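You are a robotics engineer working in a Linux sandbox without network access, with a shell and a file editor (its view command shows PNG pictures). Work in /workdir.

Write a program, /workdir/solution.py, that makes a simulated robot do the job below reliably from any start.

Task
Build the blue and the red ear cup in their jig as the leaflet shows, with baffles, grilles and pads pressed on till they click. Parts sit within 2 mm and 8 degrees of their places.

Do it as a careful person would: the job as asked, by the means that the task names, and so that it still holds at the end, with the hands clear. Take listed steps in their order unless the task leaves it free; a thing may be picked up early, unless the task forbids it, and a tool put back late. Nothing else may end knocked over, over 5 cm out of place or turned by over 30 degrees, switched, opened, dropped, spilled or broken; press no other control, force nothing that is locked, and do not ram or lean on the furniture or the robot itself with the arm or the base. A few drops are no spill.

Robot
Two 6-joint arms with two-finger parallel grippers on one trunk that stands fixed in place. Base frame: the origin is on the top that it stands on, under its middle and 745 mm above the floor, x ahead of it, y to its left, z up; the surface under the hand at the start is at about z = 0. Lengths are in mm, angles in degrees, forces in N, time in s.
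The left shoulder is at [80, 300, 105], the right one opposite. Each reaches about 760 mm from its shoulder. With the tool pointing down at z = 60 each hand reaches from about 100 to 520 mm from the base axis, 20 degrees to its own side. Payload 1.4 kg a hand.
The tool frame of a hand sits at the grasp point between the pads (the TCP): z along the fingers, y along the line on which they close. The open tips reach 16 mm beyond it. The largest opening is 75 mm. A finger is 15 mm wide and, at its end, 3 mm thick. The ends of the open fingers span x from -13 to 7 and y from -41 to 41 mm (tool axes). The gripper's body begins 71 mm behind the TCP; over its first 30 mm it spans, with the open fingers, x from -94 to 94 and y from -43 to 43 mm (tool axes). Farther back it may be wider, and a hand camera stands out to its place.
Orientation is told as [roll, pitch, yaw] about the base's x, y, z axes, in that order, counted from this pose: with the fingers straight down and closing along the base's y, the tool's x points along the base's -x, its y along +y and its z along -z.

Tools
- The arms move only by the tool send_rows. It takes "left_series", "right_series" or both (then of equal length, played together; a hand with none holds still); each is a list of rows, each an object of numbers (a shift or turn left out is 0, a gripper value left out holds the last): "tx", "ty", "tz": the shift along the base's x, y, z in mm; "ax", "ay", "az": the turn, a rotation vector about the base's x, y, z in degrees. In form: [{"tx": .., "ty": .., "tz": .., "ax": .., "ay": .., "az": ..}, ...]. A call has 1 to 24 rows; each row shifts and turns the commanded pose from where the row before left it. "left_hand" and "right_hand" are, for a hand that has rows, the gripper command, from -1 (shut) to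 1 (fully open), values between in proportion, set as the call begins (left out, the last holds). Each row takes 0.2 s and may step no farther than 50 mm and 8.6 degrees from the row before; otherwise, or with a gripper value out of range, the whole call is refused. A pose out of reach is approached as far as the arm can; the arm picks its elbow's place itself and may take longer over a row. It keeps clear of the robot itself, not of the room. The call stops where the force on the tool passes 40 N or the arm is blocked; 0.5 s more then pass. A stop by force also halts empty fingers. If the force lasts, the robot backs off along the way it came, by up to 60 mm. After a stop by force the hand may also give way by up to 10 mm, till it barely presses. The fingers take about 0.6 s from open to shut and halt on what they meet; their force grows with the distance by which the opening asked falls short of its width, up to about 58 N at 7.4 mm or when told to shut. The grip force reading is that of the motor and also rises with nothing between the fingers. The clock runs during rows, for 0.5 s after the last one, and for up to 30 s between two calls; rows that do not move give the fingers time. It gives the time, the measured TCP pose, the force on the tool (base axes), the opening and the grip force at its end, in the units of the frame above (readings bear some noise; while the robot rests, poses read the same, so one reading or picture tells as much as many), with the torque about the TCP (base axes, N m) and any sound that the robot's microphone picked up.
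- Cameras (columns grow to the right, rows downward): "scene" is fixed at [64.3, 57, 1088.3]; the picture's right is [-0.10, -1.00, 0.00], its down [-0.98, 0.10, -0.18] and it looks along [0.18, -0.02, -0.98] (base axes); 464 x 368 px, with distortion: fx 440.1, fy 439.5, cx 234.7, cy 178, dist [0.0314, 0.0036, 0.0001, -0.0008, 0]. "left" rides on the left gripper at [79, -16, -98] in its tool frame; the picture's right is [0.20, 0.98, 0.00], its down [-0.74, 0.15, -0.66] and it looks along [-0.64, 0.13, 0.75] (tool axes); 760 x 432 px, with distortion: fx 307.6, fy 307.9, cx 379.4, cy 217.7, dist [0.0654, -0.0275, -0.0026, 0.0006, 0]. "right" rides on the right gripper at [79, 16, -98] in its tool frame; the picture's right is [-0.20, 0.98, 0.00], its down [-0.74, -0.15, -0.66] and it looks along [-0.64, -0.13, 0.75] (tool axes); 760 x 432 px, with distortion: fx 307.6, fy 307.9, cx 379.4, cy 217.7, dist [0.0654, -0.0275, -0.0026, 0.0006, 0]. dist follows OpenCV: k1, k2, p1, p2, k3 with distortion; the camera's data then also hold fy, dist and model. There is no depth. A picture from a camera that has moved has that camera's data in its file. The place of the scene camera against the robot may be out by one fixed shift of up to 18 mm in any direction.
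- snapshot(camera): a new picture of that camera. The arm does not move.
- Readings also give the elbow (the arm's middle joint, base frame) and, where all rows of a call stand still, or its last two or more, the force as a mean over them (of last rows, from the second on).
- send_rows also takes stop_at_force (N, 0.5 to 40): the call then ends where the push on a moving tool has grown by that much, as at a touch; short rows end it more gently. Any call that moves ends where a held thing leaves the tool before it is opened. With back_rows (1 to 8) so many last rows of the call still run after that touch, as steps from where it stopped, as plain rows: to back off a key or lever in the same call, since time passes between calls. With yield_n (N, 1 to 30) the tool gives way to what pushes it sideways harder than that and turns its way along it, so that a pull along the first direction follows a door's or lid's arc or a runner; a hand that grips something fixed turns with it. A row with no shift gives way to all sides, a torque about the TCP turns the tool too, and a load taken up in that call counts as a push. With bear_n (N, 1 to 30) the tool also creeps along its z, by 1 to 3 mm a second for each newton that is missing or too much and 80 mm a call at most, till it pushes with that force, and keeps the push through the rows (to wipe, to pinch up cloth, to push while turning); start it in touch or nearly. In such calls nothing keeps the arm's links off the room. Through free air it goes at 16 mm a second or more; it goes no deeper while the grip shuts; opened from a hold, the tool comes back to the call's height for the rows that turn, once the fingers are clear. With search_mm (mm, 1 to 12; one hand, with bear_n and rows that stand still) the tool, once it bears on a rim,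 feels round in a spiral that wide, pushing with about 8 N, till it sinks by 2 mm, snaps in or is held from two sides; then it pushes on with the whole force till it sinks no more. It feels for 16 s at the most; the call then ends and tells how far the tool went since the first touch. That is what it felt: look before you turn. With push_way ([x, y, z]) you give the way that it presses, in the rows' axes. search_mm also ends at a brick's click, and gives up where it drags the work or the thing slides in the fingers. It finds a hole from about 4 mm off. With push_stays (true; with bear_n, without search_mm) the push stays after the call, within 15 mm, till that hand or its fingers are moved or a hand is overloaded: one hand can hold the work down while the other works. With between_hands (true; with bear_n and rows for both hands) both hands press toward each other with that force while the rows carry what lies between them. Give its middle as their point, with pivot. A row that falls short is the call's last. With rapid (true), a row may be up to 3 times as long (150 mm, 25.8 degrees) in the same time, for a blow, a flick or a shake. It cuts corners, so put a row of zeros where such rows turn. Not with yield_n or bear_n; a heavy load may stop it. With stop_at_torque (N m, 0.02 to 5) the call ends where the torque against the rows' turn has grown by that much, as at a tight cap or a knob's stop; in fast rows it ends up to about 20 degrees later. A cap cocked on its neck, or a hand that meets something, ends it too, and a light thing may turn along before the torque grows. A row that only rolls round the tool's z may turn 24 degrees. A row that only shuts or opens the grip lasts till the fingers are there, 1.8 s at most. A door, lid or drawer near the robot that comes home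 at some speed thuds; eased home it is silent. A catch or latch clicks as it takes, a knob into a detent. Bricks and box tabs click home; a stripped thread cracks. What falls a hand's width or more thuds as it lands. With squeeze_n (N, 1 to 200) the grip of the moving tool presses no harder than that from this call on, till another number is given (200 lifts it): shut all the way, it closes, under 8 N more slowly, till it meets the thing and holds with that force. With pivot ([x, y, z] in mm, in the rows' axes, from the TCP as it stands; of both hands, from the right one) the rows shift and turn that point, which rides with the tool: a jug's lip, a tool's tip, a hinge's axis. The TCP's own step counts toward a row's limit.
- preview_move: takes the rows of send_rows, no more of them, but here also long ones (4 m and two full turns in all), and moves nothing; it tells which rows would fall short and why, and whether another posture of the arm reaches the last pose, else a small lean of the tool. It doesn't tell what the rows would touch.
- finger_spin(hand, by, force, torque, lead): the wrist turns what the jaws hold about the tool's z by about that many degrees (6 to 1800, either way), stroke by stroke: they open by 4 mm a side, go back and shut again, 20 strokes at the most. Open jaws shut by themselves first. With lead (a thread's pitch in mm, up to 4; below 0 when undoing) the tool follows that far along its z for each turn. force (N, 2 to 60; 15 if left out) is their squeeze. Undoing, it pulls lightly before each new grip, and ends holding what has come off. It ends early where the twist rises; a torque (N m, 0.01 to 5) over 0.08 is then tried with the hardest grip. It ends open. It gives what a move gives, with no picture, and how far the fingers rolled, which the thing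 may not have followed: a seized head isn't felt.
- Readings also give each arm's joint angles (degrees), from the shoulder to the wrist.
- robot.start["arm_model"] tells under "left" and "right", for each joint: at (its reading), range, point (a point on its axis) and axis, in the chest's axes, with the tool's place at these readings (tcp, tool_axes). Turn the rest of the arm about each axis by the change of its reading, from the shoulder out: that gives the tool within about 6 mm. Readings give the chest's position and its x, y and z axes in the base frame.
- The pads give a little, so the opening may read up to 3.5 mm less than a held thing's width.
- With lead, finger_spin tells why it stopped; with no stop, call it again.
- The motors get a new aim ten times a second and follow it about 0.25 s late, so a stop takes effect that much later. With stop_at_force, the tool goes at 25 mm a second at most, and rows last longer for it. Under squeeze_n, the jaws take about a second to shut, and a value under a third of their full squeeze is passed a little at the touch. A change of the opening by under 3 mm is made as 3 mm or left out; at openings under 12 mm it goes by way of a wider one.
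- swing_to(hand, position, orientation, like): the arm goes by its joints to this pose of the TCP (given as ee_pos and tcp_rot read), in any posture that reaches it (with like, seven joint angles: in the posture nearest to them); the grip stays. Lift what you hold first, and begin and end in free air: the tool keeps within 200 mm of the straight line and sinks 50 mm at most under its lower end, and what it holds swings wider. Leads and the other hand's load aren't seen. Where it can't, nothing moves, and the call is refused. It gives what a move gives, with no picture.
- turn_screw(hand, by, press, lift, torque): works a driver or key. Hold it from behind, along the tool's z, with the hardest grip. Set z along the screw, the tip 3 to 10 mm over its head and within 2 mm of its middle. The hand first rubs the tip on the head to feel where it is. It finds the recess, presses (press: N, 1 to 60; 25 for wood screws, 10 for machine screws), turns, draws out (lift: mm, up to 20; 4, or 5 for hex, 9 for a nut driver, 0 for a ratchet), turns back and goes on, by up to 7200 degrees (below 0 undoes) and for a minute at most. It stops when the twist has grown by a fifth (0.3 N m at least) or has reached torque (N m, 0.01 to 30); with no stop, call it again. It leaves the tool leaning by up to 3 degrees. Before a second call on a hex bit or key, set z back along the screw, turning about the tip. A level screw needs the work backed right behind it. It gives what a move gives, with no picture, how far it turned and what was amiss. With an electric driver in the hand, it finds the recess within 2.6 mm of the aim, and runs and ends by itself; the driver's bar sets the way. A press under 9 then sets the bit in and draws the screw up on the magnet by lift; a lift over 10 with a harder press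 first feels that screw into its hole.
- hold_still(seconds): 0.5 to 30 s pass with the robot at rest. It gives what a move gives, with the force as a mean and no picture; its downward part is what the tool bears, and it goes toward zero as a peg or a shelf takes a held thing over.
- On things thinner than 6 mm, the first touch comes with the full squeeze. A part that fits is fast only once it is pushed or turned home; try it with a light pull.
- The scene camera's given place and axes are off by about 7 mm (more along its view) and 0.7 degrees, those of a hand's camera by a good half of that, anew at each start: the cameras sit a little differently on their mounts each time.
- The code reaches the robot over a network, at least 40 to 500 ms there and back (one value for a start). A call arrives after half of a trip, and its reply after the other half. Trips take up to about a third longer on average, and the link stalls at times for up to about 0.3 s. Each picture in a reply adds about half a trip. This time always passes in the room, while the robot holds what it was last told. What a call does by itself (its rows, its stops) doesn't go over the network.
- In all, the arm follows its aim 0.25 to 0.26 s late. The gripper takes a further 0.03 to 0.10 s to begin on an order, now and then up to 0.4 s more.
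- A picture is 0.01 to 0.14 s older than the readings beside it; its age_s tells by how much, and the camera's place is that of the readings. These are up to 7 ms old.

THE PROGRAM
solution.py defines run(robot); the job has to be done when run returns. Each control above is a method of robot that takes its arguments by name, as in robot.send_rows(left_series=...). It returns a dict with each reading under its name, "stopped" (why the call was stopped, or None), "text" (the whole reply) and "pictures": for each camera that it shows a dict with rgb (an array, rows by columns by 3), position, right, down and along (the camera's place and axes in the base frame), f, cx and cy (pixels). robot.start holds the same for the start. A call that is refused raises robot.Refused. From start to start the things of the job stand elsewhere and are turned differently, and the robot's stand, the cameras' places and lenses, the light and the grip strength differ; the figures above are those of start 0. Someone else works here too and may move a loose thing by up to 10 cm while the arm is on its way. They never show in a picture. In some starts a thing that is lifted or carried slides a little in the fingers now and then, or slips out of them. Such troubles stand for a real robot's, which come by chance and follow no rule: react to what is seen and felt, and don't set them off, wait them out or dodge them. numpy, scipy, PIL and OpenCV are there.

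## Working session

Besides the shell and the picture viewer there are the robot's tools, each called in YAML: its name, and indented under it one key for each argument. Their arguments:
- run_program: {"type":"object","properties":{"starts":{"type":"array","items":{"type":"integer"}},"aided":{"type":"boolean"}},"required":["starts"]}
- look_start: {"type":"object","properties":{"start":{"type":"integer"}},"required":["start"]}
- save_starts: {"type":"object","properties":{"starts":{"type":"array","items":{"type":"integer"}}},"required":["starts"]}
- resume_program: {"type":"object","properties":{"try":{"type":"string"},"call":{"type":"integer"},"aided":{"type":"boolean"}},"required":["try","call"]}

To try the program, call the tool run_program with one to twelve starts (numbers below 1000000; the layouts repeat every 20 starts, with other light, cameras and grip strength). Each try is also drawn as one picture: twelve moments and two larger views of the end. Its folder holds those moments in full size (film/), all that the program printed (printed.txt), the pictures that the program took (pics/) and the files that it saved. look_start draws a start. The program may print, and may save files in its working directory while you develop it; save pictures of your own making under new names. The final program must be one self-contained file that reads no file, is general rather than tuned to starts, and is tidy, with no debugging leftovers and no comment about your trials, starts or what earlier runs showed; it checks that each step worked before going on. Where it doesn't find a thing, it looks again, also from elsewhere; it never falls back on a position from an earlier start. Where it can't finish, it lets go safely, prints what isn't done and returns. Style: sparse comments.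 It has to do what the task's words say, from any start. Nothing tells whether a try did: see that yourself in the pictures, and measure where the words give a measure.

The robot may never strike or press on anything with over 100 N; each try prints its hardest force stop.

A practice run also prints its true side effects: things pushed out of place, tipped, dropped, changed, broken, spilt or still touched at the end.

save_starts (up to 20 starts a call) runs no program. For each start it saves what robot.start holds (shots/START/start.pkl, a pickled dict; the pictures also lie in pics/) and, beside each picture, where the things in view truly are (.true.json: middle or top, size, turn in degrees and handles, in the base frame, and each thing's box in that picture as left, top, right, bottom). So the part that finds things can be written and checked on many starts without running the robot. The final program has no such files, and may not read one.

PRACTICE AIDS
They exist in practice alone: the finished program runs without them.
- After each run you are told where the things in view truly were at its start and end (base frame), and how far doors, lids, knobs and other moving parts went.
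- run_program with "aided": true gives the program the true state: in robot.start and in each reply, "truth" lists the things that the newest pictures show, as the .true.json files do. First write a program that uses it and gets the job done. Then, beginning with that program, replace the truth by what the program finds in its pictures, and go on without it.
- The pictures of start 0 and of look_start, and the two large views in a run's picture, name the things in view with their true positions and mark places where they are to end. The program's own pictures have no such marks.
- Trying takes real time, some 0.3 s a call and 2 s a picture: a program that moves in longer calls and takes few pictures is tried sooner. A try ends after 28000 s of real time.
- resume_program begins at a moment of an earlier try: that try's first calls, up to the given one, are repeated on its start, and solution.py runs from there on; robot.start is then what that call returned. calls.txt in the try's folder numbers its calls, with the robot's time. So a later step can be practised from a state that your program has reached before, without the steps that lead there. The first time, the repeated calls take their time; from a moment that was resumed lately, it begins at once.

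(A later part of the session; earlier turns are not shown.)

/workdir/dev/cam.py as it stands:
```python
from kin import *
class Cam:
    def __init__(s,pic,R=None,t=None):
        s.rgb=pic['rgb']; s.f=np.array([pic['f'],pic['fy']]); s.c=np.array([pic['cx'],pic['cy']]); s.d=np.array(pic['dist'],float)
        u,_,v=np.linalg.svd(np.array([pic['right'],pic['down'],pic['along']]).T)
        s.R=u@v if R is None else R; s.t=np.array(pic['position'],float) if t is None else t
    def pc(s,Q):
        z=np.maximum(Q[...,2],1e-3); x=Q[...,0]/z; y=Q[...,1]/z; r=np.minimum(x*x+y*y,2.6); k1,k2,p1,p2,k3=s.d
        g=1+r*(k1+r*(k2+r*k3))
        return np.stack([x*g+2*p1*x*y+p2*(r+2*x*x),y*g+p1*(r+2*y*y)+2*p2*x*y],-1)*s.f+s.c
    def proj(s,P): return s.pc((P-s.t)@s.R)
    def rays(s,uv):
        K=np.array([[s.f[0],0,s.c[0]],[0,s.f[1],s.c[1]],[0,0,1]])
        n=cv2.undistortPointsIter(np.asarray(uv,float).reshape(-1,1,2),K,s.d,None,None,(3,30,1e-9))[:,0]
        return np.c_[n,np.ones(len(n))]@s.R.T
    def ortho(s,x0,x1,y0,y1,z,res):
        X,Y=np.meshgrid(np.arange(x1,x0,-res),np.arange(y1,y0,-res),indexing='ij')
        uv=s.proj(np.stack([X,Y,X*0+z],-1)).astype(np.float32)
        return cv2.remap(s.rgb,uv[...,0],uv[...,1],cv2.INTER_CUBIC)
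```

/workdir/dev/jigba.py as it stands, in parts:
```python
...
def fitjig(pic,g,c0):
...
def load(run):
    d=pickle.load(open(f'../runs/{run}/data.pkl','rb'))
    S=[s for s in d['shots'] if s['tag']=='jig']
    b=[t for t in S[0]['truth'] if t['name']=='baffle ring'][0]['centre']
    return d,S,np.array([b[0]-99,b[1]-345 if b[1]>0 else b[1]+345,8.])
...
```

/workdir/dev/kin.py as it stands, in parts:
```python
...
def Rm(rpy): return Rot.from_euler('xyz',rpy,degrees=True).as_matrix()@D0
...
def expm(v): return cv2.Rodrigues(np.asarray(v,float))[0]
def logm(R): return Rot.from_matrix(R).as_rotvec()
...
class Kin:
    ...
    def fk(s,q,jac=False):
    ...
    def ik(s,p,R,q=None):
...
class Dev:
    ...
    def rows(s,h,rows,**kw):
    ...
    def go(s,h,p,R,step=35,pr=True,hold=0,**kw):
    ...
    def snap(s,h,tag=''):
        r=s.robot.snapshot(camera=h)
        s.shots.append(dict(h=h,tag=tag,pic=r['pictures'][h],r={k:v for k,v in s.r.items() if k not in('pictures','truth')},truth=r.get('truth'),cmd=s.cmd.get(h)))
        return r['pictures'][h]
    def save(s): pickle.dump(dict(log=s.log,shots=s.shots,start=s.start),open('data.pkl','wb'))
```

```bash
cd /workdir/dev; cat > jigerr.py <<'E'
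from jigba import *
import jigba,sys
g={'W': 52.2, 'L': 110.2, 'ny': 55.0, 'nx': 0.0, 'ro': 33.85, 'ri': 29.25, 'rb': 26.6, 'hh': 6.85, 'l0': -50, 'l1': -36.1, 'lw': 17.95, 'ly': 55.1}
out={}
for run in sys.argv[1:]:
    d,S,c=load(run); res=[]
    for s in S:
        best=None
        for dv in [(0,0),(3,0),(-3,0),(0,3),(0,-3),(3,3),(-3,3),(3,-3),(-3,-3),(6,0),(-6,0)]:
            p=dict(s['pic']); R=Cam(p).R@expm(np.radians([dv[0],dv[1],0])); p['right'],p['down'],p['along']=R.T
            f=fitjig(p,g,c)
            if best is None or f[2]*f[3]>best[2]*best[3]: best=f
            if f[2]>.85 and f[3]>170: break
        if best[2]>.8 and best[3]>170:
            c0=Cam(s['pic']); res.append(dict(h=s['h'],r=s['r'],R=best[0].R,t=best[0].t+c,R0=c0.R,t0=c0.t,cmd=s['cmd']))
    print(run,[sum(r['h']==h for r in res) for h in('left','right')])
    pickle.dump((d['start'],res),open(f'jig_{run}.pkl','wb'))
E
time python3 jigerr.py 006_start0 006_start4
cat > errfit.py <<'E'
from jigba import *
import sys
for run in sys.argv[1:]:
  st,res=pickle.load(open(f'jig_{run}.pkl','rb'))
  for h in('left','right'):
    k=Kin(st,h); S=[r for r in res if r['h']==h]
    Q=np.array([np.array(r['r'][h+'_joint angles'])[J] for r in S])
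    QC=np.array([k.ik(*r['cmd'],q)[0] for r,q in zip(S,Q)])
    nom=[k.fk(q,True) for q in Q]
    Rtc=np.mean([n[1].T@r['R0'] for n,r in zip(nom,S)],0); ttc=np.mean([n[1].T@(r['t0']-n[0]) for n,r in zip(nom,S)],0)
    # gravity levers: torque about each joint of unit weights at elbow, wrist and tool centre of mass
    def grav(n):
        p,R,Jm,P=n; A=Jm[3:].T; com=p-R[:,2]*110
        tq=lambda X:np.einsum('ij,ij->i',A,np.cross(X-P,[0,0,-1.]))/1000
        return tq(com),tq(P[3])*[1,1,1,0,0,0],tq(P[2])*[1,1,0,0,0,0]
    G=np.array([grav(n) for n in nom])
    print(run,h,len(S),'raw rot',np.mean([np.degrees(logm(r['R']@r['R0'].T)) for r in S],0),'pos',np.mean([r['t']-r['t0'] for r in S],0))
    def model(x,mode):
        E=[]
        for i,r in enumerate(S):
            q=Q[i]+x[:6]
            if 'g' in mode: q=q+x[18:24]*(G[i,0]+.9*G[i,1]+.9*G[i,2])
            if 'b' in mode: q=q+x[24:30]*np.clip((Q[i]-QC[i])/[.45,1.1,1,.6,.5,.5],-1,1)
            if 's' in mode: q=q+x[30:36]*(Q[i]-Q.mean(0))/50
            p,R=k.fk(q)
            Rc=R@expm(np.radians(x[6:9]))@Rtc; tc=p+R@(ttc+x[9:12])
            W=expm(np.radians(x[12:15])); c=np.array([300,0,8.])
            Rc=W@Rc; tc=W@(tc-c)+c+x[15:18]
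            # error as seen at the jig
            E.append(np.r_[np.degrees(logm(Rc@r['R'].T)),(Rc@r['R'].T@(c-r['t'])+tc-c)])
        return np.array(E)
    pri=np.r_[[3]*6,[.4]*3,[4]*3,[.3,.3,2],[3,3,2],[10]*6,[1]*6,[2]*6]
    for mode in('','g','b','gb','gbs'):
        f=lambda x:np.r_[(model(x,mode)/[.2,.2,.2,.6,.6,.6]).ravel(),x/pri]
        x=least_squares(f,np.zeros(36),loss='soft_l1').x; E=model(x,mode)
        print('  ',mode.ljust(4),'rms',1.48*np.median(abs(E),0),'off',x[:6],'g',x[18:24] if 'g' in mode else '','b',x[24:30] if 'b' in mode else '','s',x[30:] if 's' in mode else '')
    print('      cam',x[6:12],'world',x[12:18])
E
python3 errfit.py 006_start0 006_start4
```

```text
006_start0 [17, 27]
006_start4 [27, 26]
006_start0 left 17 raw rot [ 5.07  2.94 -0.71] pos [ 7.99 25.46 12.05]
        rms [0.25 0.15 0.21 1.4  1.58 1.84] off [-3.93 -0.05  0.21  4.92 -0.9  -0.53] g  b  s 
   g    rms [0.26 0.19 0.26 1.39 1.25 1.56] off [-3.99  1.47 -3.58  5.06 -0.96 -0.64] g [ 0.   -1.19  6.22 -8.3  -1.98 -2.28] b  s 
   b    rms [0.28 0.19 0.17 1.21 1.83 1.83] off [-3.87 -0.3   1.28  3.61 -0.81 -0.34] g  b [ 0.08 -0.11 -0.18 -0.24 -0.1  -0.19] s 
   gb   rms [0.23 0.21 0.17 0.84 1.13 1.29] off [-3.78  1.97 -3.68  3.84 -0.86 -0.51] g [-0.   -1.72  7.57 -9.7   0.54  0.85] b [ 0.11 -0.2  -0.19 -0.25 -0.13 -0.18] s 
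   gbs  rms [0.15 0.17 0.21 0.51 0.33 0.37] off [-3.88 -1.34 -0.27  5.7  -1.11 -0.25] g [ 0.    3.68 -3.27 -0.02  9.1   5.69] b [ 0.21  0.09  0.03 -0.08 -0.03 -0.01] s [ 1.2  -0.32  2.56  1.04  0.48  0.05]
      cam [-0.21  0.75  0.03 11.93 -1.55 -4.63] world [ 1.47 -0.85 -4.25  0.44  1.09  0.08]
006_start0 right 27 raw rot [ 1.57 -2.11 -0.5 ] pos [-2.71  0.88  9.66]
        rms [0.16 0.17 0.25 2.43 2.8  1.72] off [ 0.62  0.22 -1.59 -1.82 -0.65  0.43] g  b  s 
   g    rms [0.26 0.23 0.2  1.6  1.05 1.95] off [ 0.67  1.67 -6.44 -1.49 -0.51  0.38] g [-0.   -0.88  7.36 -4.33 -3.03 -7.75] b  s 
   b    rms [0.22 0.18 0.18 2.17 2.58 1.66] off [ 0.63  0.23 -1.57 -1.85 -0.65  0.45] g  b [ 0.11 -0.02 -0.02  0.04 -0.03 -0.19] s 
   gb   rms [0.3  0.22 0.14 2.16 1.35 1.42] off [ 0.65  2.02 -6.55 -1.48 -0.48  0.36] g [-0.   -1.19  7.48 -4.11 -2.98 -0.58] b [ 0.16 -0.09  0.05  0.04  0.01 -0.18] s 
   gbs  rms [0.19 0.14 0.39 0.73 0.59 0.49] off [ 0.38 -2.81 -0.43 -1.37 -0.78  0.33] g [-0.    5.63 -4.47 15.86 11.95  0.77] b [ 0.24  0.15  0.13 -0.03  0.06 -0.25] s [ 1.48 -1.04  2.61  2.26  1.19 -0.03]
      cam [ 0.33  0.71  0.07  0.63 -4.51 -2.21] world [-0.82 -0.32 -0.73 -7.52 -9.46  1.95]
006_start4 left 27 raw rot [ 1.73 -1.25 -1.92] pos [0.44 4.77 4.75]
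        rms [0.11 0.17 0.23 1.6  1.38 1.  ] off [-0.34  0.38  0.94 -1.08  0.6  -2.27] g  b  s 
   g    rms [0.16 0.12 0.29 1.54 1.3  1.43] off [-0.22  0.76 -0.78 -0.86  0.62 -2.21] g [ 0.   -0.49  2.47 -4.34 -9.75 -3.98] b  s 
   b    rms [0.15 0.16 0.18 1.29 1.04 1.07] off [-0.39  0.34  0.45 -0.69  0.63 -2.24] g  b [ 0.18  0.03  0.02  0.05 -0.01 -0.26] s 
   gb   rms [0.22 0.12 0.13 1.33 1.1  1.19] off [-0.25  1.   -1.8  -0.41  0.66 -2.26] g [  0.    -0.73   3.25  -6.59 -11.05  -3.36] b [ 0.2  -0.03  0.01  0.05 -0.01 -0.27] s 
   gbs  rms [0.18 0.17 0.23 0.5  0.5  0.57] off [-0.42 -0.94 -1.98  0.52  0.56 -2.4 ] g [-0.    4.07  0.89  1.33  3.44  2.18] b [ 0.21  0.03  0.03  0.   -0.01 -0.19] s [ 0.7  -0.71  2.38  2.    0.72  0.05]
      cam [-0.15  0.57  0.02  2.74  0.15 -0.7 ] world [ 0.72 -0.57 -0.09 -2.52  4.5   1.38]
006_start4 right 26 raw rot [-0.84 -1.8  -1.86] pos [-11.44   3.06   6.99]
        rms [0.28 0.16 0.19 1.43 3.13 1.06] off [ 0.38  0.63 -2.05  0.77  1.66  1.98] g  b  s 
   g    rms [0.27 0.14 0.11 1.6  3.46 0.73] off [ 0.44  1.03 -5.51  0.5   1.67  1.89] g [ 0.   -0.34  6.82 -7.66 -0.19 -9.83] b  s 
   b    rms [0.24 0.15 0.13 1.38 2.64 0.9 ] off [ 0.43  0.45 -1.5   0.13  1.68  1.89] g  b [ 0.08 -0.05 -0.14 -0.19 -0.06 -0.14] s 
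   gb   rms [0.27 0.15 0.13 1.35 2.5  0.9 ] off [ 0.48  0.98 -4.68 -0.1   1.71  1.78] g [ 0.   -0.42  6.22 -6.25  1.94 -8.25] b [ 0.11 -0.08 -0.12 -0.2  -0.06 -0.12] s 
   gbs  rms [0.17 0.14 0.23 0.78 0.59 0.77] off [ 0.38 -2.19 -1.77  0.71  1.94  2.04] g [ 0.    3.65 -0.89  4.34  5.66  1.78] b [ 0.2   0.09  0.14 -0.08  0.01 -0.16] s [1.44 0.45 2.78 1.47 0.55 0.01]
      cam [ 0.    0.45 -0.03  8.44  6.71 -2.05] world [-0.96 -0.35  0.18 -3.15 -5.51  2.01]
real	0m32.958s
user	0m32.892s
sys	0m0.129s
```

```bash
cd /workdir/dev; python3 - <<'E'
s=open('errfit.py').read()
s=s.replace("(Rc@r['R'].T@(c-r['t'])+tc-c)","(Rc@r['R'].T@(c0-r['t'])*(1+x[36]/100)+tc-c)").replace("c=np.array([300,0,8.])","c=c0").replace("np.zeros(36)","np.zeros(37)").replace("[2]*6]","[2]*6,3]").replace("x[30:] if","x[30:36] if")
s=s.replace("else '')\n    print('      cam","else '','scale',x[36:])\n    print('      cam")
s=s.replace("  for h in('left'","  c0=load(run)[2]\n  for h in('left'").replace("('','g','b','gb','gbs')","('','gb','gbs')")
open('errfit.py','w').write(s)
E
python3 errfit.py 006_start0 006_start4
```

```text
006_start0 left 17 raw rot [ 5.07  2.94 -0.71] pos [ 7.99 25.46 12.05]
        rms [0.18 0.17 0.29 0.7  0.64 0.45] off [-3.34  0.15  1.16  4.41 -1.09 -0.42] g  b  s  scale [-4.63]
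   gb   rms [0.16 0.21 0.1  0.51 0.29 0.32] off [-3.22  0.48  0.76  3.96 -1.06 -0.23] g [ 0.    0.01  0.76 -1.33  4.68 -1.18] b [ 0.23  0.08  0.02 -0.07 -0.02 -0.23] s  scale [-5.26]
   gbs  rms [0.13 0.21 0.1  0.47 0.35 0.35] off [-3.19  0.4   0.61  4.87 -0.98 -0.26] g [-0.    0.49 -0.59 -4.35  0.52  3.94] b [ 0.24  0.1   0.02 -0.09 -0.04 -0.18] s [ 0.12 -0.18  0.1  -0.57 -0.58  0.08] scale [-5.02]
      cam [-0.22  0.23  0.01  6.04 -0.7  -1.37] world [ 0.88 -1.2  -3.54  5.88 -4.92 -0.82]
006_start0 right 27 raw rot [ 1.57 -2.11 -0.5 ] pos [-2.71  0.88  9.66]
        rms [0.2  0.23 0.26 0.82 0.69 0.6 ] off [ 0.29  0.27 -0.87 -1.89 -0.71  0.38] g  b  s  scale [-5.03]
   gb   rms [0.15 0.2  0.16 0.59 0.45 0.53] off [ 0.3  -0.34 -0.76 -1.65 -0.73  0.4 ] g [-0.    0.44 -0.05  3.59  1.8  -0.54] b [ 0.22  0.08  0.07 -0.03  0.05 -0.2 ] s  scale [-5.28]
   gbs  rms [0.13 0.17 0.15 0.56 0.42 0.59] off [ 0.33 -0.78  0.38 -2.27 -0.72  0.39] g [ 0.    0.82 -0.49  5.2   1.94 -0.86] b [ 0.22  0.06  0.07 -0.02  0.04 -0.2 ] s [-0.06 -0.62 -0.51 -0.08 -0.06 -0.  ] scale [-6.07]
      cam [ 0.41  0.2   0.06 -6.68 -5.03  0.7 ] world [-0.28 -0.83 -0.54 -2.45 -2.21 -1.69]
006_start4 left 27 raw rot [ 1.73 -1.25 -1.92] pos [0.44 4.77 4.75]
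        rms [0.12 0.19 0.27 0.47 0.8  0.53] off [-0.53  0.49  0.08  0.03  0.42 -2.18] g  b  s  scale [-4.79]
   gb   rms [0.13 0.14 0.13 0.53 0.48 0.43] off [-0.51 -0.13 -0.05 -0.04  0.53 -2.24] g [-0.    0.45  1.07 -2.37 -4.6  -4.88] b [ 0.16  0.04  0.03  0.    0.   -0.23] s  scale [-4.88]
   gbs  rms [0.1  0.13 0.1  0.51 0.5  0.44] off [-0.49  0.01 -0.07 -0.02  0.51 -2.23] g [-0.    0.21  1.36 -2.93 -6.91 -2.03] b [ 0.16  0.03  0.03  0.01 -0.01 -0.2 ] s [-0.17 -0.03 -0.22 -0.12 -0.34  0.1 ] scale [-5.33]
      cam [-0.24  0.    0.02 -3.21  0.86  3.68] world [ 0.38 -0.93 -0.34  3.8  -2.68 -0.07]
006_start4 right 26 raw rot [-0.84 -1.8  -1.86] pos [-11.44   3.06   6.99]
        rms [0.26 0.19 0.16 0.86 0.86 0.58] off [ 0.32  0.71 -0.55 -0.26  1.8   2.07] g  b  s  scale [-4.94]
   gb   rms [0.14 0.23 0.14 0.44 0.55 0.51] off [ 0.33 -0.22 -1.15 -0.76  1.78  1.97] g [-0.    0.51  3.21 -2.6   1.94 -6.8 ] b [ 0.2   0.07  0.1  -0.07  0.01 -0.16] s  scale [-5.21]
   gbs  rms [0.15 0.2  0.11 0.47 0.56 0.64] off [ 0.37 -0.68 -1.31 -0.17  1.85  1.98] g [-0.    1.37  2.25 -3.28 -0.96 -1.26] b [ 0.19  0.07  0.11 -0.07  0.01 -0.13] s [ 0.14 -0.18  0.41  0.01 -0.22  0.1 ] scale [-4.56]
      cam [-0.01  0.06 -0.03  2.65  5.64 -0.53] world [-0.38 -0.79  0.12  0.43  0.7   0.4 ]
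```

```bash
cd /workdir; cat > solution.py <<'E'
import sys; sys.path.insert(0,'/workdir/dev')
from kin import *
import io,contextlib
def run(robot):
  with open('log.txt','w') as f, contextlib.redirect_stdout(f):
    d=Dev(robot); h='left'; k=d.k[h]
    d.go(h,[300,150,90],[0,-5,-30],hold=2)
    q0=k.ik(*d.cmd[h])[0]
    def jrows(qs):
        p,R=d.cmd[h]; rows=[]
        for q in qs:
            p1,R1=k.fk(q); rows.append(np.r_[p1-p,np.degrees(logm(R1@R.T))]); p,R=p1,R1
        d.rows(h,rows); d.log[-1]['qc']=qs[-1]
    q=q0.copy()
    for i in range(6): q=q+.5; jrows([q])
    for i in range(20): q=q+.08; jrows([q])
    rng=np.random.default_rng(0)
    for i in range(16):
        s=rng.choice([-1,1],6); t=q0+rng.uniform(-2,2,6)
        jrows([t-s*2.5]*2+[t-s*2.5*(1-j/4) for j in range(1,5)]+[t]); d.log[-1]['s']=s
    for i in range(16):
        t=q0+rng.uniform(-2,2,6); w=np.array([.45,1.15,1,.6,.5,.5])
        jrows([t+w*a for a in (1.6,1.6,-1.3,-1.3,1.1,1.1,-.95,-.95,.8,.8,0)]); d.log[-1]['dither']=1
    d.go(h,[250,60,70],[0,0,-30],hold=1)
    d.go('right',[260,-200,100],[0,-20,40]); d.go('right',[215,-70,50],[0,-38,58],right_hand=1,hold=1)
    for yaw,g in ((-30,1),(-30,-1),(-75,-1),(-120,-1),(-120,1),(15,0),(60,0)):
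        if d.go(h,[250,60,70],[0,0,yaw],hold=3,left_hand=g): d.snap('right','finger'); d.snap('left','own')
    d.save()
E
```

```text
(no output)
```

run_program:
  starts: [4]

```text
start 4: the program crashed; ended at 31 s after 29 calls; force stops 0; side effects: none; picture: runs/007_start4/film.png
truly, at the start (base frame, mm): cup shell middle [419.0, 285.0, 18.0], turned -146.0 degrees; lamp lens middle [195.0, 476.0, 5.0], turned -136.0 degrees; round lamp board middle [359.0, 100.0, 7.0], turned 154.0 degrees; speaker driver middle [426.0, 79.0, 6.0], turned 145.0 degrees; cup shell middle [505.0, -350.0, 12.0], turned 104.0 degrees; lamp lens middle [273.0, -152.0, 11.0], turned 136.0 degrees; round lamp board middle [399.0, 3.0, 7.0], turned -69.0 degrees; speaker driver middle [360.0, -133.0, 12.0], turned 147.0 degrees; baffle ring middle [399.0, 411.0, 18.0], turned -87.0 degrees; speaker grille middle [317.0, 415.0, 16.0], turned -90.0 degrees; ear pad middle [424.0, 169.0, 8.0], turned -165.0 degrees; baffle ring middle [399.0, -280.0, 18.0], turned -90.0 degrees; speaker grille middle [347.0, -212.0, 10.0], turned -85.0 degrees; ear pad middle [174.0, -283.0, 8.0], turned -88.0 degrees; small driver carton middle [657.0, -405.0, 50.0], turned -95.0 degrees; leaflet middle [613.0, -43.0, 133.0], turned -86.0 degrees
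truly, at the end (base frame, mm): cup shell middle [419.0, 285.0, 18.0], turned -146.0 degrees; lamp lens middle [195.0, 476.0, 5.0], turned -136.0 degrees; speaker driver middle [426.0, 79.0, 6.0], turned 145.0 degrees; cup shell middle [505.0, -350.0, 12.0], turned 104.0 degrees; lamp lens middle [273.0, -152.0, 11.0], turned 136.0 degrees; round lamp board middle [399.0, 3.0, 7.0], turned -69.0 degrees; speaker driver middle [360.0, -133.0, 12.0], turned 147.0 degrees; baffle ring middle [399.0, 411.0, 18.0], turned -87.0 degrees; speaker grille middle [317.0, 415.0, 16.0], turned -90.0 degrees; ear pad middle [424.0, 169.0, 8.0], turned -165.0 degrees; baffle ring middle [399.0, -280.0, 18.0], turned -90.0 degrees; speaker grille middle [347.0, -212.0, 10.0], turned -85.0 degrees; ear pad middle [174.0, -283.0, 8.0], turned -88.0 degrees; small driver carton middle [657.0, -405.0, 50.0], turned -95.0 degrees; leaflet middle [613.0, -43.0, 133.0], turned -86.0 degrees
Traceback (most recent call last):
  File "solution.py", line 20, in run
    jrows([t-s*2.5]*2+[t-s*2.5*(1-j/4) for j in range(1,5)]+[t]); d.log[-1]['s']=s
    ~~~~~^^^^^^^^^^^^^^^^^^^^^^^^^^^^^^^^^^^^^^^^^^^^^^^^^^^^^^^
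  File "solution.py", line 13, in jrows
    d.rows(h,rows); d.log[-1]['qc']=qs[-1]
    ~~~~~~^^^^^^^^
  File "/workdir/dev/kin.py", line 48, in rows
    s.r=s.robot.send_rows(**{h+'_series':rr},**kw)
        ~~~~~~~~~~~~~~~~~^^^^^^^^^^^^^^^^^^^^^^^^^
Refused: row 1 steps farther than a row can; nothing moved
```

```bash
cd /workdir/dev; cat ../runs/007_start4/log.txt | cut -c1-200; python3 - <<'E'
from cam import *
np.set_printoptions(precision=2,suppress=True,linewidth=200)
d=pickle.load(open('../runs/007_start4/data.pkl','rb'))
k=Kin(d['start'],'left')
def qq(r):
    q=np.array(r['left_joint angles'])[J]; p,R,Jm,_=k.fk(q,True)
    e=np.r_[r['left_ee_pos']-p,np.degrees(logm(Rm(r['left_tcp_rot'])@R.T))]
    A=Jm*np.r_[[np.pi/180]*3,1,1,1][:,None]
    return q+np.linalg.solve(A.T@A+np.eye(6),A.T@e)
for i,l in enumerate(d['log']):
    if 'qc' in l:
        e=qq(l['r'])-l['qc']
        if 's' in l: print('S',e*l['s'],l['s'])
        elif 'dither' in l: print('D',e)
        else: print(i,e, qq(l['r'])-qq(d['log'][i-1]['r']))
L=[(255*(s['pic']['rgb'][::-1,::-1,::-1][60:,130:630]/255)**.6).astype(np.uint8) for s in d['shots'] if s['tag']=='finger']
cv2.imwrite('/tmp/a.png',np.vstack([np.hstack(L[i:i+3]) for i in (0,3)]))
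E
```

```text
GO left [300. 150.  90.] [ -0.  -5. -30.] -> [301.0, 149.2, 86.0] [-0.5, -3.9, -30.5] [5.2, -2.6, 2.3] 75.1 2.7 NoneTraceback (most recent call last):
  File "<stdin>", line 3, in <module>
FileNotFoundError: [Errno 2] No such file or directory: '../runs/007_start4/data.pkl'
```

View /tmp/a.png

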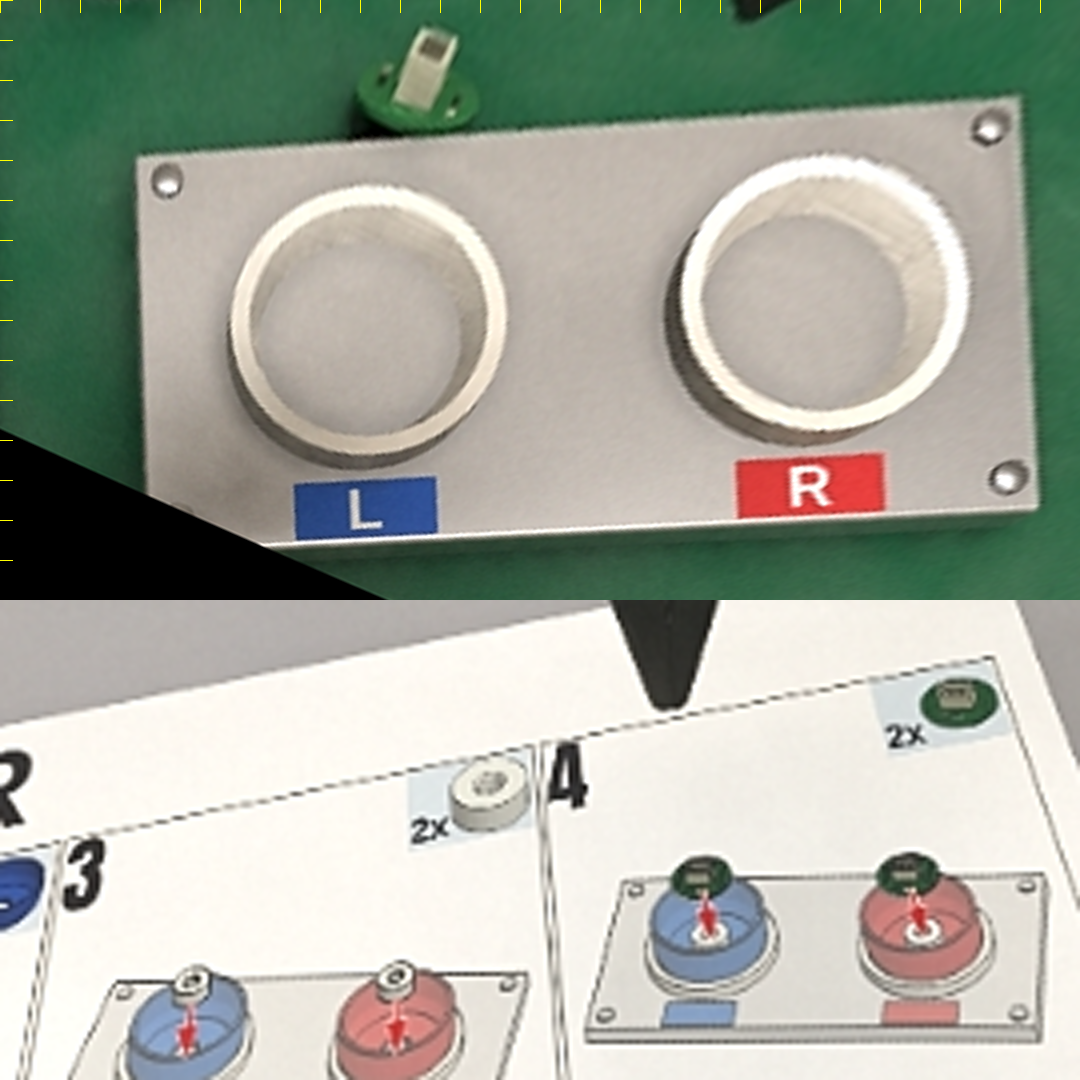

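```bash
cd /workdir; sed -i 's/rng.uniform(-2,2,6)/rng.uniform(-1,1,6)/; s/jrows(\[t-s\*2.5\]\*2+/jrows([q0,(q0+t-s*2.5)\/2]+[t-s*2.5]*2+/' solution.py
```

```text
(no output)
```

run_program:
  starts: [4]

```text
start 4: the program crashed; ended at 31 s after 29 calls; force stops 0; side effects: none; picture: runs/008_start4/film.png
truly, at the start (base frame, mm): cup shell middle [419.0, 285.0, 18.0], turned -146.0 degrees; lamp lens middle [195.0, 476.0, 5.0], turned -136.0 degrees; round lamp board middle [359.0, 100.0, 7.0], turned 154.0 degrees; speaker driver middle [426.0, 79.0, 6.0], turned 145.0 degrees; cup shell middle [505.0, -350.0, 12.0], turned 104.0 degrees; lamp lens middle [273.0, -152.0, 11.0], turned 136.0 degrees; round lamp board middle [399.0, 3.0, 7.0], turned -69.0 degrees; speaker driver middle [360.0, -133.0, 12.0], turned 147.0 degrees; baffle ring middle [399.0, 411.0, 18.0], turned -87.0 degrees; speaker grille middle [317.0, 415.0, 16.0], turned -90.0 degrees; ear pad middle [424.0, 169.0, 8.0], turned -165.0 degrees; baffle ring middle [399.0, -280.0, 18.0], turned -90.0 degrees; speaker grille middle [347.0, -212.0, 10.0], turned -85.0 degrees; ear pad middle [174.0, -283.0, 8.0], turned -88.0 degrees; small driver carton middle [657.0, -405.0, 50.0], turned -95.0 degrees; leaflet middle [613.0, -43.0, 133.0], turned -86.0 degrees
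truly, at the end (base frame, mm): cup shell middle [419.0, 285.0, 18.0], turned -146.0 degrees; lamp lens middle [195.0, 476.0, 5.0], turned -136.0 degrees; speaker driver middle [426.0, 79.0, 6.0], turned 145.0 degrees; cup shell middle [505.0, -350.0, 12.0], turned 104.0 degrees; lamp lens middle [273.0, -152.0, 11.0], turned 136.0 degrees; round lamp board middle [399.0, 3.0, 7.0], turned -69.0 degrees; speaker driver middle [360.0, -133.0, 12.0], turned 147.0 degrees; baffle ring middle [399.0, 411.0, 18.0], turned -87.0 degrees; speaker grille middle [317.0, 415.0, 16.0], turned -90.0 degrees; ear pad middle [424.0, 169.0, 8.0], turned -165.0 degrees; baffle ring middle [399.0, -280.0, 18.0], turned -90.0 degrees; speaker grille middle [347.0, -212.0, 10.0], turned -85.0 degrees; ear pad middle [174.0, -283.0, 8.0], turned -88.0 degrees; small driver carton middle [657.0, -405.0, 50.0], turned -95.0 degrees; leaflet middle [613.0, -43.0, 133.0], turned -86.0 degrees
Traceback (most recent call last):
  File "solution.py", line 20, in run
    jrows([q0,(q0+t-s*2.5)/2]+[t-s*2.5]*2+[t-s*2.5*(1-j/4) for j in range(1,5)]+[t]); d.log[-1]['s']=s
    ~~~~~^^^^^^^^^^^^^^^^^^^^^^^^^^^^^^^^^^^^^^^^^^^^^^^^^^^^^^^^^^^^^^^^^^^^^^^^^^^
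  File "solution.py", line 13, in jrows
    d.rows(h,rows); d.log[-1]['qc']=qs[-1]
    ~~~~~~^^^^^^^^
  File "/workdir/dev/kin.py", line 48, in rows
    s.r=s.robot.send_rows(**{h+'_series':rr},**kw)
        ~~~~~~~~~~~~~~~~~^^^^^^^^^^^^^^^^^^^^^^^^^
Refused: row 1 steps farther than a row can; nothing moved
```

```bash
cd /workdir/dev; cat ../runs/008_start4/log.txt | cut -c1-200; python3 - <<'E'
from cam import *
np.set_printoptions(precision=2,suppress=True,linewidth=200)
d=pickle.load(open('../runs/008_start4/data.pkl','rb'))
k=Kin(d['start'],'left')
def qq(r):
    q=np.array(r['left_joint angles'])[J]; p,R,Jm,_=k.fk(q,True)
    e=np.r_[r['left_ee_pos']-p,np.degrees(logm(Rm(r['left_tcp_rot'])@R.T))]
    A=Jm*np.r_[[np.pi/180]*3,1,1,1][:,None]
    return q+np.linalg.solve(A.T@A+np.eye(6),A.T@e)
for i,l in enumerate(d['log']):
    if 'qc' in l:
        e=qq(l['r'])-l['qc']
        if 's' in l: print('S',e*l['s'],l['s'])
        elif 'dither' in l: print('D',e)
        else: print(i,e, qq(l['r'])-qq(d['log'][i-1]['r']))
L=[(255*(s['pic']['rgb'][::-1,::-1,::-1][60:,130:630]/255)**.6).astype(np.uint8) for s in d['shots'] if s['tag']=='finger']
cv2.imwrite('/tmp/c.png',np.vstack([np.hstack(L[i:i+3]) for i in (0,3)]))
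E
```

```text
GO left [300. 150.  90.] [ -0.  -5. -30.] -> [301.0, 149.2, 86.0] [-0.5, -3.9, -30.5] [5.2, -2.6, 2.3] 75.1 2.7 NoneTraceback (most recent call last):
  File "<stdin>", line 3, in <module>
FileNotFoundError: [Errno 2] No such file or directory: '../runs/008_start4/data.pkl'
```

View /tmp/c.png

```text
The path /tmp/c.png does not exist. Please provide a valid path.
```

```bash
cd /workdir; python3 - <<'E'
s=open('solution.py').read()
s=s.replace("rows.append(np.r_[p1-p,np.degrees(logm(R1@R.T))]);","v=np.r_[p1-p,np.degrees(logm(R1@R.T))]; n=int(max(np.linalg.norm(v[:3])/48,np.linalg.norm(v[3:])/8.4))+1; rows+=[v/n]*n;")
open('solution.py','w').write(s)
E
cat > /tmp/an.py <<'E'
import sys; sys.path.insert(0,'/workdir/dev')
from cam import *
np.set_printoptions(precision=2,suppress=True,linewidth=200)
d=pickle.load(open('../runs/009_start4/data.pkl','rb'))
k=Kin(d['start'],'left')
def qq(r):
    q=np.array(r['left_joint angles'])[J]; p,R,Jm,_=k.fk(q,True)
    e=np.r_[r['left_ee_pos']-p,np.degrees(logm(Rm(r['left_tcp_rot'])@R.T))]
    A=Jm*np.r_[[np.pi/180]*3,1,1,1][:,None]
    return q+np.linalg.solve(A.T@A+np.eye(6),A.T@e)
for i,l in enumerate(d['log']):
    if 'qc' in l:
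        e=qq(l['r'])-l['qc']
        if 's' in l: print('S',e*l['s'],l['s'])
        elif 'dither' in l: print('D',e)
        else: print(i,e, qq(l['r'])-qq(d['log'][i-1]['r']))
L=[(255*(s['pic']['rgb'][::-1,::-1,::-1][60:,130:630]/255)**.6).astype(np.uint8) for s in d['shots'] if s['tag']=='finger']
cv2.imwrite('/tmp/c.png',np.vstack([np.hstack(L[i:i+3]) for i in (0,3)]))
E
```

```text
(no output)
```

run_program:
  starts: [4]

```text
start 4: the program ran to its end; ended at 159 s after 94 calls; force stops 0; side effects: none; picture: runs/009_start4/film.png
truly, at the start (base frame, mm): cup shell middle [419.0, 285.0, 18.0], turned -146.0 degrees; lamp lens middle [195.0, 476.0, 5.0], turned -136.0 degrees; round lamp board middle [359.0, 100.0, 7.0], turned 154.0 degrees; speaker driver middle [426.0, 79.0, 6.0], turned 145.0 degrees; cup shell middle [505.0, -350.0, 12.0], turned 104.0 degrees; lamp lens middle [273.0, -152.0, 11.0], turned 136.0 degrees; round lamp board middle [399.0, 3.0, 7.0], turned -69.0 degrees; speaker driver middle [360.0, -133.0, 12.0], turned 147.0 degrees; baffle ring middle [399.0, 411.0, 18.0], turned -87.0 degrees; speaker grille middle [317.0, 415.0, 16.0], turned -90.0 degrees; ear pad middle [424.0, 169.0, 8.0], turned -165.0 degrees; baffle ring middle [399.0, -280.0, 18.0], turned -90.0 degrees; speaker grille middle [347.0, -212.0, 10.0], turned -85.0 degrees; ear pad middle [174.0, -283.0, 8.0], turned -88.0 degrees; small driver carton middle [657.0, -405.0, 50.0], turned -95.0 degrees; leaflet middle [613.0, -43.0, 133.0], turned -86.0 degrees
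truly, at the end (base frame, mm): cup shell middle [419.0, 285.0, 18.0], turned -146.0 degrees; lamp lens middle [195.0, 476.0, 5.0], turned -136.0 degrees; round lamp board middle [359.0, 100.0, 7.0], turned 154.0 degrees; speaker driver middle [426.0, 79.0, 6.0], turned 145.0 degrees; cup shell middle [505.0, -350.0, 12.0], turned 104.0 degrees; lamp lens middle [273.0, -152.0, 11.0], turned 136.0 degrees; round lamp board middle [399.0, 3.0, 7.0], turned -69.0 degrees; speaker driver middle [360.0, -133.0, 12.0], turned 147.0 degrees; baffle ring middle [399.0, 411.0, 18.0], turned -87.0 degrees; speaker grille middle [317.0, 415.0, 16.0], turned -90.0 degrees; ear pad middle [424.0, 169.0, 8.0], turned -165.0 degrees; baffle ring middle [399.0, -280.0, 18.0], turned -90.0 degrees; speaker grille middle [347.0, -212.0, 10.0], turned -85.0 degrees; leaflet middle [613.0, -43.0, 133.0], turned -86.0 degrees
```

```bash
cd /workdir/dev; cat ../runs/009_start4/log.txt | cut -c1-200; python3 /tmp/an.py
```

```text
GO left [300. 150.  90.] [ -0.  -5. -30.] -> [301.0, 149.2, 86.0] [-0.5, -3.9, -30.5] [5.2, -2.6, 2.3] 75.1 2.7 None
GO left [250.  60.  70.] [  0.   0. -30.] -> [248.6, 62.7, 71.1] [-0.2, -0.5, -30.6] [-3.9, 5.4, -2.4] 75.1 124.8 None
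GO right [ 260. -200.  100.] [  0. -20.  40.] -> [257.8, -202.5, 101.9] [0.1, -18.8, 38.9] [2.2, 0.9, 2.4] 75.1 127.2 None
GO right [215. -70.  50.] [ -0. -38.  58.] -> [214.5, -69.5, 55.1] [0.4, -38.0, 58.5] [2.2, -0.4, 2.3] 75.1 129.6 None
GO left [250.  60.  70.] [  0.   0. -30.] -> [249.2, 62.0, 71.4] [-0.2, -0.5, -30.3] [-4.3, 4.9, -1.5] 75.1 131.7 None
GO left [250.  60.  70.] [  0.   0. -30.] -> [248.9, 62.1, 71.7] [-0.1, -0.3, -30.3] [-5.3, 5.5, -1.6] 0.0 135.2 None
GO left [250.  60.  70.] [  0.   0. -75.] -> [250.9, 61.2, 71.4] [0.1, -0.4, -74.2] [0.6, 0.3, 0.9] 0.0 139.3 None
GO left [250.  60.  70.] [   0.    0. -120.] -> [254.9, 58.9, 66.1] [-0.2, 0.3, -118.5] [5.1, -4.6, 0.3] 0.0 143.4 None
GO left [250.  60.  70.] [   0.    0. -120.] -> [255.4, 58.9, 65.6] [-0.2, 0.4, -118.7] [0.8, -1.6, -0.1] 75.1 147.3 None
GO left [250.  60.  70.] [ 0.  0. 15.] -> [250.1, 60.3, 65.3] [1.2, 0.2, 13.8] [3.8, -4.8, 0.4] 38.0 153.6 None
GO left [250.  60.  70.] [ 0.  0. 60.] -> [250.0, 61.6, 67.7] [0.7, -0.4, 58.7] [4.2, -4.4, 1.0] 38.0 157.8 None
1 [-0.61  0.87 -0.48 -0.37 -0.76 -0.96] [ 0.09 -0.07  0.65 -0.18  0.32  0.24]
2 [-0.55  0.38 -0.75 -0.62 -0.84 -0.74] [0.55 0.01 0.23 0.24 0.42 0.72]
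3 [-0.47 -0.08 -0.65 -0.7  -0.78 -0.94] [0.58 0.04 0.6  0.43 0.57 0.3 ]
4 [-0.6  -0.55 -0.78 -0.61 -0.73 -0.86] [0.37 0.04 0.36 0.59 0.55 0.58]
5 [-0.38 -0.69 -0.95 -0.44 -0.67 -0.94] [0.72 0.35 0.33 0.67 0.56 0.41]
6 [-0.41 -0.8  -0.72 -0.6  -0.68 -0.61] [0.47 0.39 0.73 0.34 0.49 0.84]
7 [-0.34 -0.57 -0.76 -0.44 -0.61 -0.56] [0.15 0.31 0.04 0.25 0.15 0.13]
8 [-0.38 -0.59 -0.78 -0.47 -0.63 -0.62] [0.04 0.05 0.07 0.05 0.06 0.02]
9 [-0.44 -0.67 -0.64 -0.5  -0.71 -0.74] [ 0.02  0.    0.22  0.05 -0.   -0.04]
10 [-0.52 -0.78 -0.46 -0.56 -0.8  -0.82] [-0.   -0.03  0.26  0.03 -0.01  0.  ]
11 [-0.43 -0.79 -0.51 -0.65 -0.83 -0.82] [ 0.18  0.07  0.03 -0.01  0.05  0.09]
12 [-0.49 -0.85 -0.5  -0.75 -0.91 -0.99] [ 0.01  0.02  0.09 -0.02 -0.01 -0.09]
13 [-0.43 -0.77 -0.56 -0.56 -0.63 -0.6 ] [0.14 0.16 0.02 0.27 0.37 0.47]
14 [-0.36 -0.76 -0.66 -0.58 -0.61 -0.66] [ 0.15  0.1  -0.01  0.06  0.1   0.02]
15 [-0.49 -0.81 -0.66 -0.73 -0.66 -0.76] [-0.05  0.02  0.07 -0.07  0.02 -0.03]
16 [-0.49 -0.75 -0.7  -0.45 -0.75 -0.8 ] [ 0.07  0.14  0.04  0.36 -0.01  0.04]
17 [-0.58 -0.82 -0.71 -0.55 -0.79 -0.88] [-0.    0.01  0.07 -0.01  0.04 -0.  ]
18 [-0.64 -0.86 -0.68 -0.61 -0.83 -0.95] [0.01 0.04 0.11 0.01 0.04 0.01]
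19 [-0.2  -0.75 -0.59 -0.71 -0.54 -0.78] [ 0.52  0.19  0.17 -0.02  0.37  0.25]
20 [-0.29 -0.68 -0.63 -0.68 -0.62 -0.61] [-0.    0.15  0.04  0.11  0.01  0.25]
21 [-0.33 -0.75 -0.55 -0.72 -0.66 -0.62] [0.04 0.02 0.16 0.04 0.04 0.07]
22 [-0.37 -0.8  -0.55 -0.77 -0.77 -0.68] [ 0.04  0.02  0.08  0.03 -0.03  0.02]
23 [-0.22 -0.75 -0.6  -0.52 -0.54 -0.71] [0.23 0.13 0.02 0.33 0.31 0.06]
24 [-0.24 -0.78 -0.66 -0.58 -0.58 -0.66] [0.06 0.05 0.02 0.02 0.04 0.13]
25 [-0.32 -0.67 -0.72 -0.64 -0.65 -0.63] [0.   0.19 0.02 0.02 0.   0.11]
26 [-0.36 -0.67 -0.76 -0.66 -0.72 -0.65] [0.04 0.09 0.04 0.06 0.02 0.06]
S [-0.21 -0.58 -1.29 -0.67 -0.68 -0.77] [ 1  1  1 -1 -1 -1]
S [-0.3  -0.57 -0.64 -0.49 -0.57 -0.7 ] [ 1  1 -1  1  1 -1]
S [-0.56 -1.35 -0.7  -0.45 -0.76 -0.81] [-1 -1 -1 -1 -1 -1]
S [-0.47 -0.87 -1.09 -0.75 -0.63 -0.62] [ 1  1 -1  1  1  1]
S [-0.3  -1.17 -0.66 -0.59 -0.55 -0.73] [-1 -1  1  1 -1  1]
S [-0.4  -0.77 -0.97 -0.48 -0.7  -0.54] [-1  1 -1 -1  1  1]
S [-0.27 -1.23 -0.79 -0.58 -0.58 -0.82] [ 1 -1  1 -1  1 -1]
S [-0.4  -0.76 -0.77 -0.51 -0.83 -0.96] [ 1  1  1 -1  1  1]
S [-0.25 -1.48 -0.6  -0.35 -0.49 -0.38] [-1 -1 -1  1 -1 -1]
S [-0.41 -0.91 -1.14 -0.5  -0.52 -0.69] [-1 -1 -1  1 -1  1]
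S [-0.31 -1.06 -0.25 -0.84 -0.71 -0.81] [ 1  1  1  1  1 -1]
S [-0.28 -0.8  -1.07 -0.5  -0.81 -0.52] [-1  1 -1 -1 -1 -1]
S [-0.34 -1.53 -1.12 -0.46 -0.79 -0.55] [ 1 -1  1  1 -1  1]
S [-0.54 -1.13 -0.99 -0.63 -0.67 -0.72] [-1 -1 -1  1  1 -1]
S [-0.26 -0.59 -0.91 -0.62 -0.64 -0.68] [-1  1 -1 -1 -1 -1]
S [-0.16 -1.35 -0.96 -0.62 -0.85 -1.01] [-1 -1 -1  1  1  1]
D [-0.16  0.17  0.52 -0.48  0.03 -0.44]
D [-0.2   0.22  0.19 -0.11  0.08 -0.  ]
D [-0.21  0.33  0.3  -0.2  -0.04 -0.08]
D [ 0.17  0.36 -0.1  -0.13  0.09 -0.06]
D [ 0.03  0.46  0.35 -0.42 -0.    0.13]
D [-0.12  0.3   0.32 -0.17 -0.31 -0.18]
D [0.06 0.03 0.05 0.   0.01 0.1 ]
D [ 0.12  0.02  0.31 -0.14  0.27  0.1 ]
D [ 0.04  0.32  0.21 -0.15  0.16  0.04]
D [-0.22 -0.03  0.62 -0.07 -0.21 -0.03]
D [-0.11  0.1   0.38 -0.24  0.08 -0.33]
D [-0.17  0.24  0.64 -0.42  0.14  0.09]
D [-0.13  0.37  0.18  0.01 -0.24 -0.21]
D [-0.06  0.15 -0.07  0.24  0.09 -0.04]
D [ 0.    0.36 -0.14  0.14  0.03 -0.11]
D [-0.14  0.32  0.2  -0.03  0.12 -0.22]
```

View /tmp/c.png

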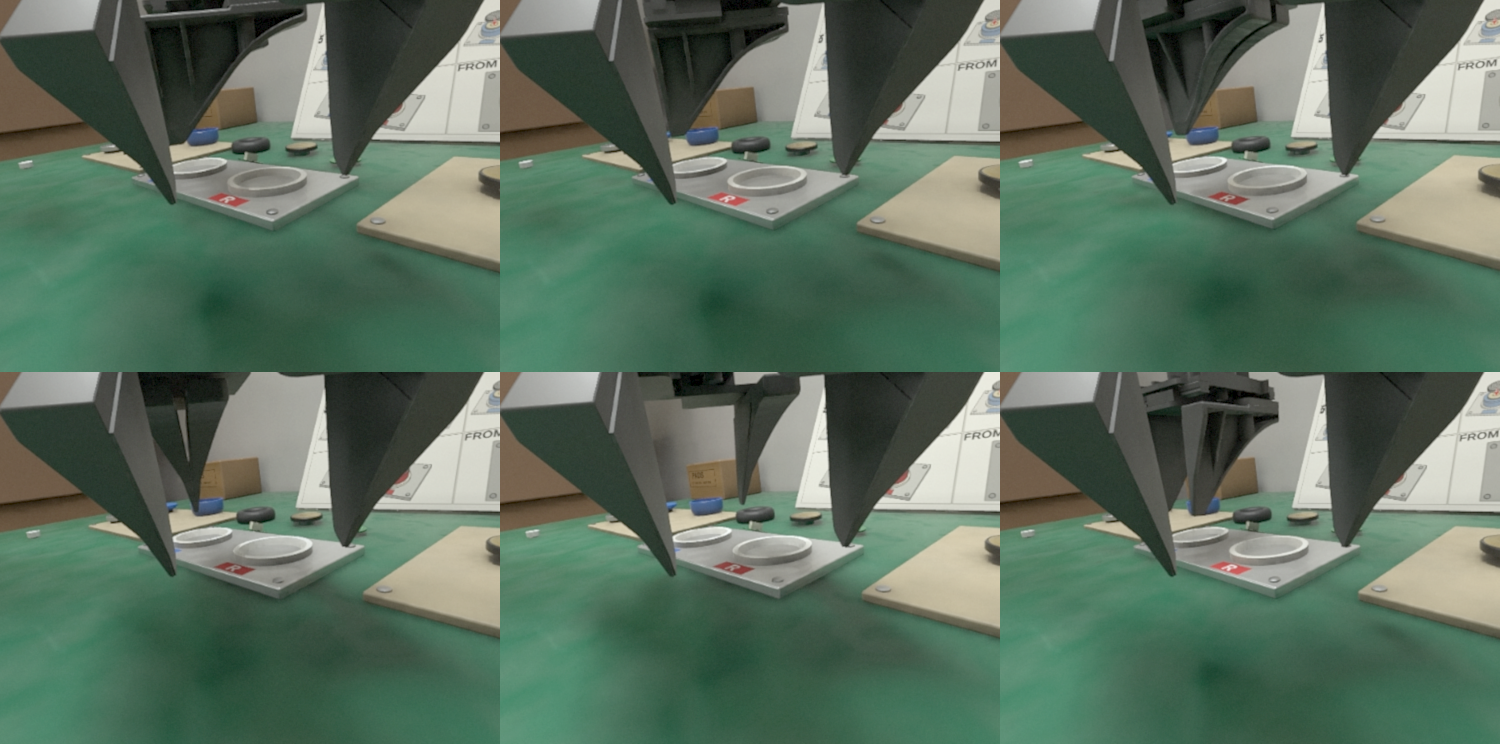

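```bash
cd /workdir; cat > solution.py <<'E'
import sys; sys.path.insert(0,'/workdir/dev')
from kin import *
import io,contextlib,time
def run(robot):
  with open('log.txt','w') as f, contextlib.redirect_stdout(f):
    d=Dev(robot); h='left'; k=d.k[h]
    d.go(h,[330,100,95],[0,0,-25],hold=2)
    q0=k.ik(*d.cmd[h])[0]
    def jrows(qs):
        p,R=d.cmd[h]; rows=[]
        for q in qs:
            p1,R1=k.fk(q); v=np.r_[p1-p,np.degrees(logm(R1@R.T))]; n=int(max(np.linalg.norm(v[:3])/48,np.linalg.norm(v[3:])/8.4))+1; rows+=[v/n]*n; p,R=p1,R1
        d.rows(h,rows); d.log[-1]['qc']=qs[-1]
    t=time.time()
    for j in range(6):
        w=[.45,1.15,1,.6,.7,.7][j]
        for a in (w+1,0,-w-.0,-w-.3,-w-.6,-w-1,0,w-.6,w-.3,w,w+.5,w+1,0):
            q=q0.copy(); q[j]+=a; jrows([q,q]); d.snap(h,'j%d'%j); d.shots[-1]['qc']=q
    print('real',time.time()-t)
    d.go(h,[290,60,90],[0,0,-30],hold=1)
    d.go('right',[260,-200,100],[0,-20,40]); d.go('right',[280,-75,95],[0,-55,50],right_hand=-1,hold=1)
    for p,yaw,g in (([250,30,65],-30,-1),([250,30,65],-30,1),([250,30,65],-75,-1),([250,30,65],-120,-1),([250,30,65],-120,0),([260,40,65],15,0),([260,40,65],50,-1)):
        if d.go(h,p,[0,0,yaw],hold=3,left_hand=g): d.snap('right','finger'); d.snap('left','own')
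    d.save()
E
```

```text
(no output)
```

run_program:
  starts: [4]

```text
start 4: the program ran to its end; ended at 168 s after 183 calls; force stops 0; side effects: none; picture: runs/010_start4/film.png
truly, at the start (base frame, mm): cup shell middle [419.0, 285.0, 18.0], turned -146.0 degrees; lamp lens middle [195.0, 476.0, 5.0], turned -136.0 degrees; round lamp board middle [359.0, 100.0, 7.0], turned 154.0 degrees; speaker driver middle [426.0, 79.0, 6.0], turned 145.0 degrees; cup shell middle [505.0, -350.0, 12.0], turned 104.0 degrees; lamp lens middle [273.0, -152.0, 11.0], turned 136.0 degrees; round lamp board middle [399.0, 3.0, 7.0], turned -69.0 degrees; speaker driver middle [360.0, -133.0, 12.0], turned 147.0 degrees; baffle ring middle [399.0, 411.0, 18.0], turned -87.0 degrees; speaker grille middle [317.0, 415.0, 16.0], turned -90.0 degrees; ear pad middle [424.0, 169.0, 8.0], turned -165.0 degrees; baffle ring middle [399.0, -280.0, 18.0], turned -90.0 degrees; speaker grille middle [347.0, -212.0, 10.0], turned -85.0 degrees; ear pad middle [174.0, -283.0, 8.0], turned -88.0 degrees; small driver carton middle [657.0, -405.0, 50.0], turned -95.0 degrees; leaflet middle [613.0, -43.0, 133.0], turned -86.0 degrees
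truly, at the end (base frame, mm): cup shell middle [419.0, 285.0, 18.0], turned -146.0 degrees; lamp lens middle [195.0, 476.0, 5.0], turned -136.0 degrees; round lamp board middle [359.0, 100.0, 7.0], turned 154.0 degrees; speaker driver middle [426.0, 79.0, 6.0], turned 145.0 degrees; cup shell middle [505.0, -350.0, 12.0], turned 104.0 degrees; round lamp board middle [399.0, 3.0, 7.0], turned -69.0 degrees; speaker driver middle [360.0, -133.0, 12.0], turned 147.0 degrees; baffle ring middle [399.0, 411.0, 18.0], turned -87.0 degrees; speaker grille middle [317.0, 415.0, 16.0], turned -90.0 degrees; ear pad middle [424.0, 169.0, 8.0], turned -165.0 degrees; baffle ring middle [399.0, -280.0, 18.0], turned -90.0 degrees; speaker grille middle [347.0, -212.0, 10.0], turned -85.0 degrees; ear pad middle [174.0, -283.0, 8.0], turned -88.0 degrees; leaflet middle [613.0, -43.0, 133.0], turned -86.0 degrees
```

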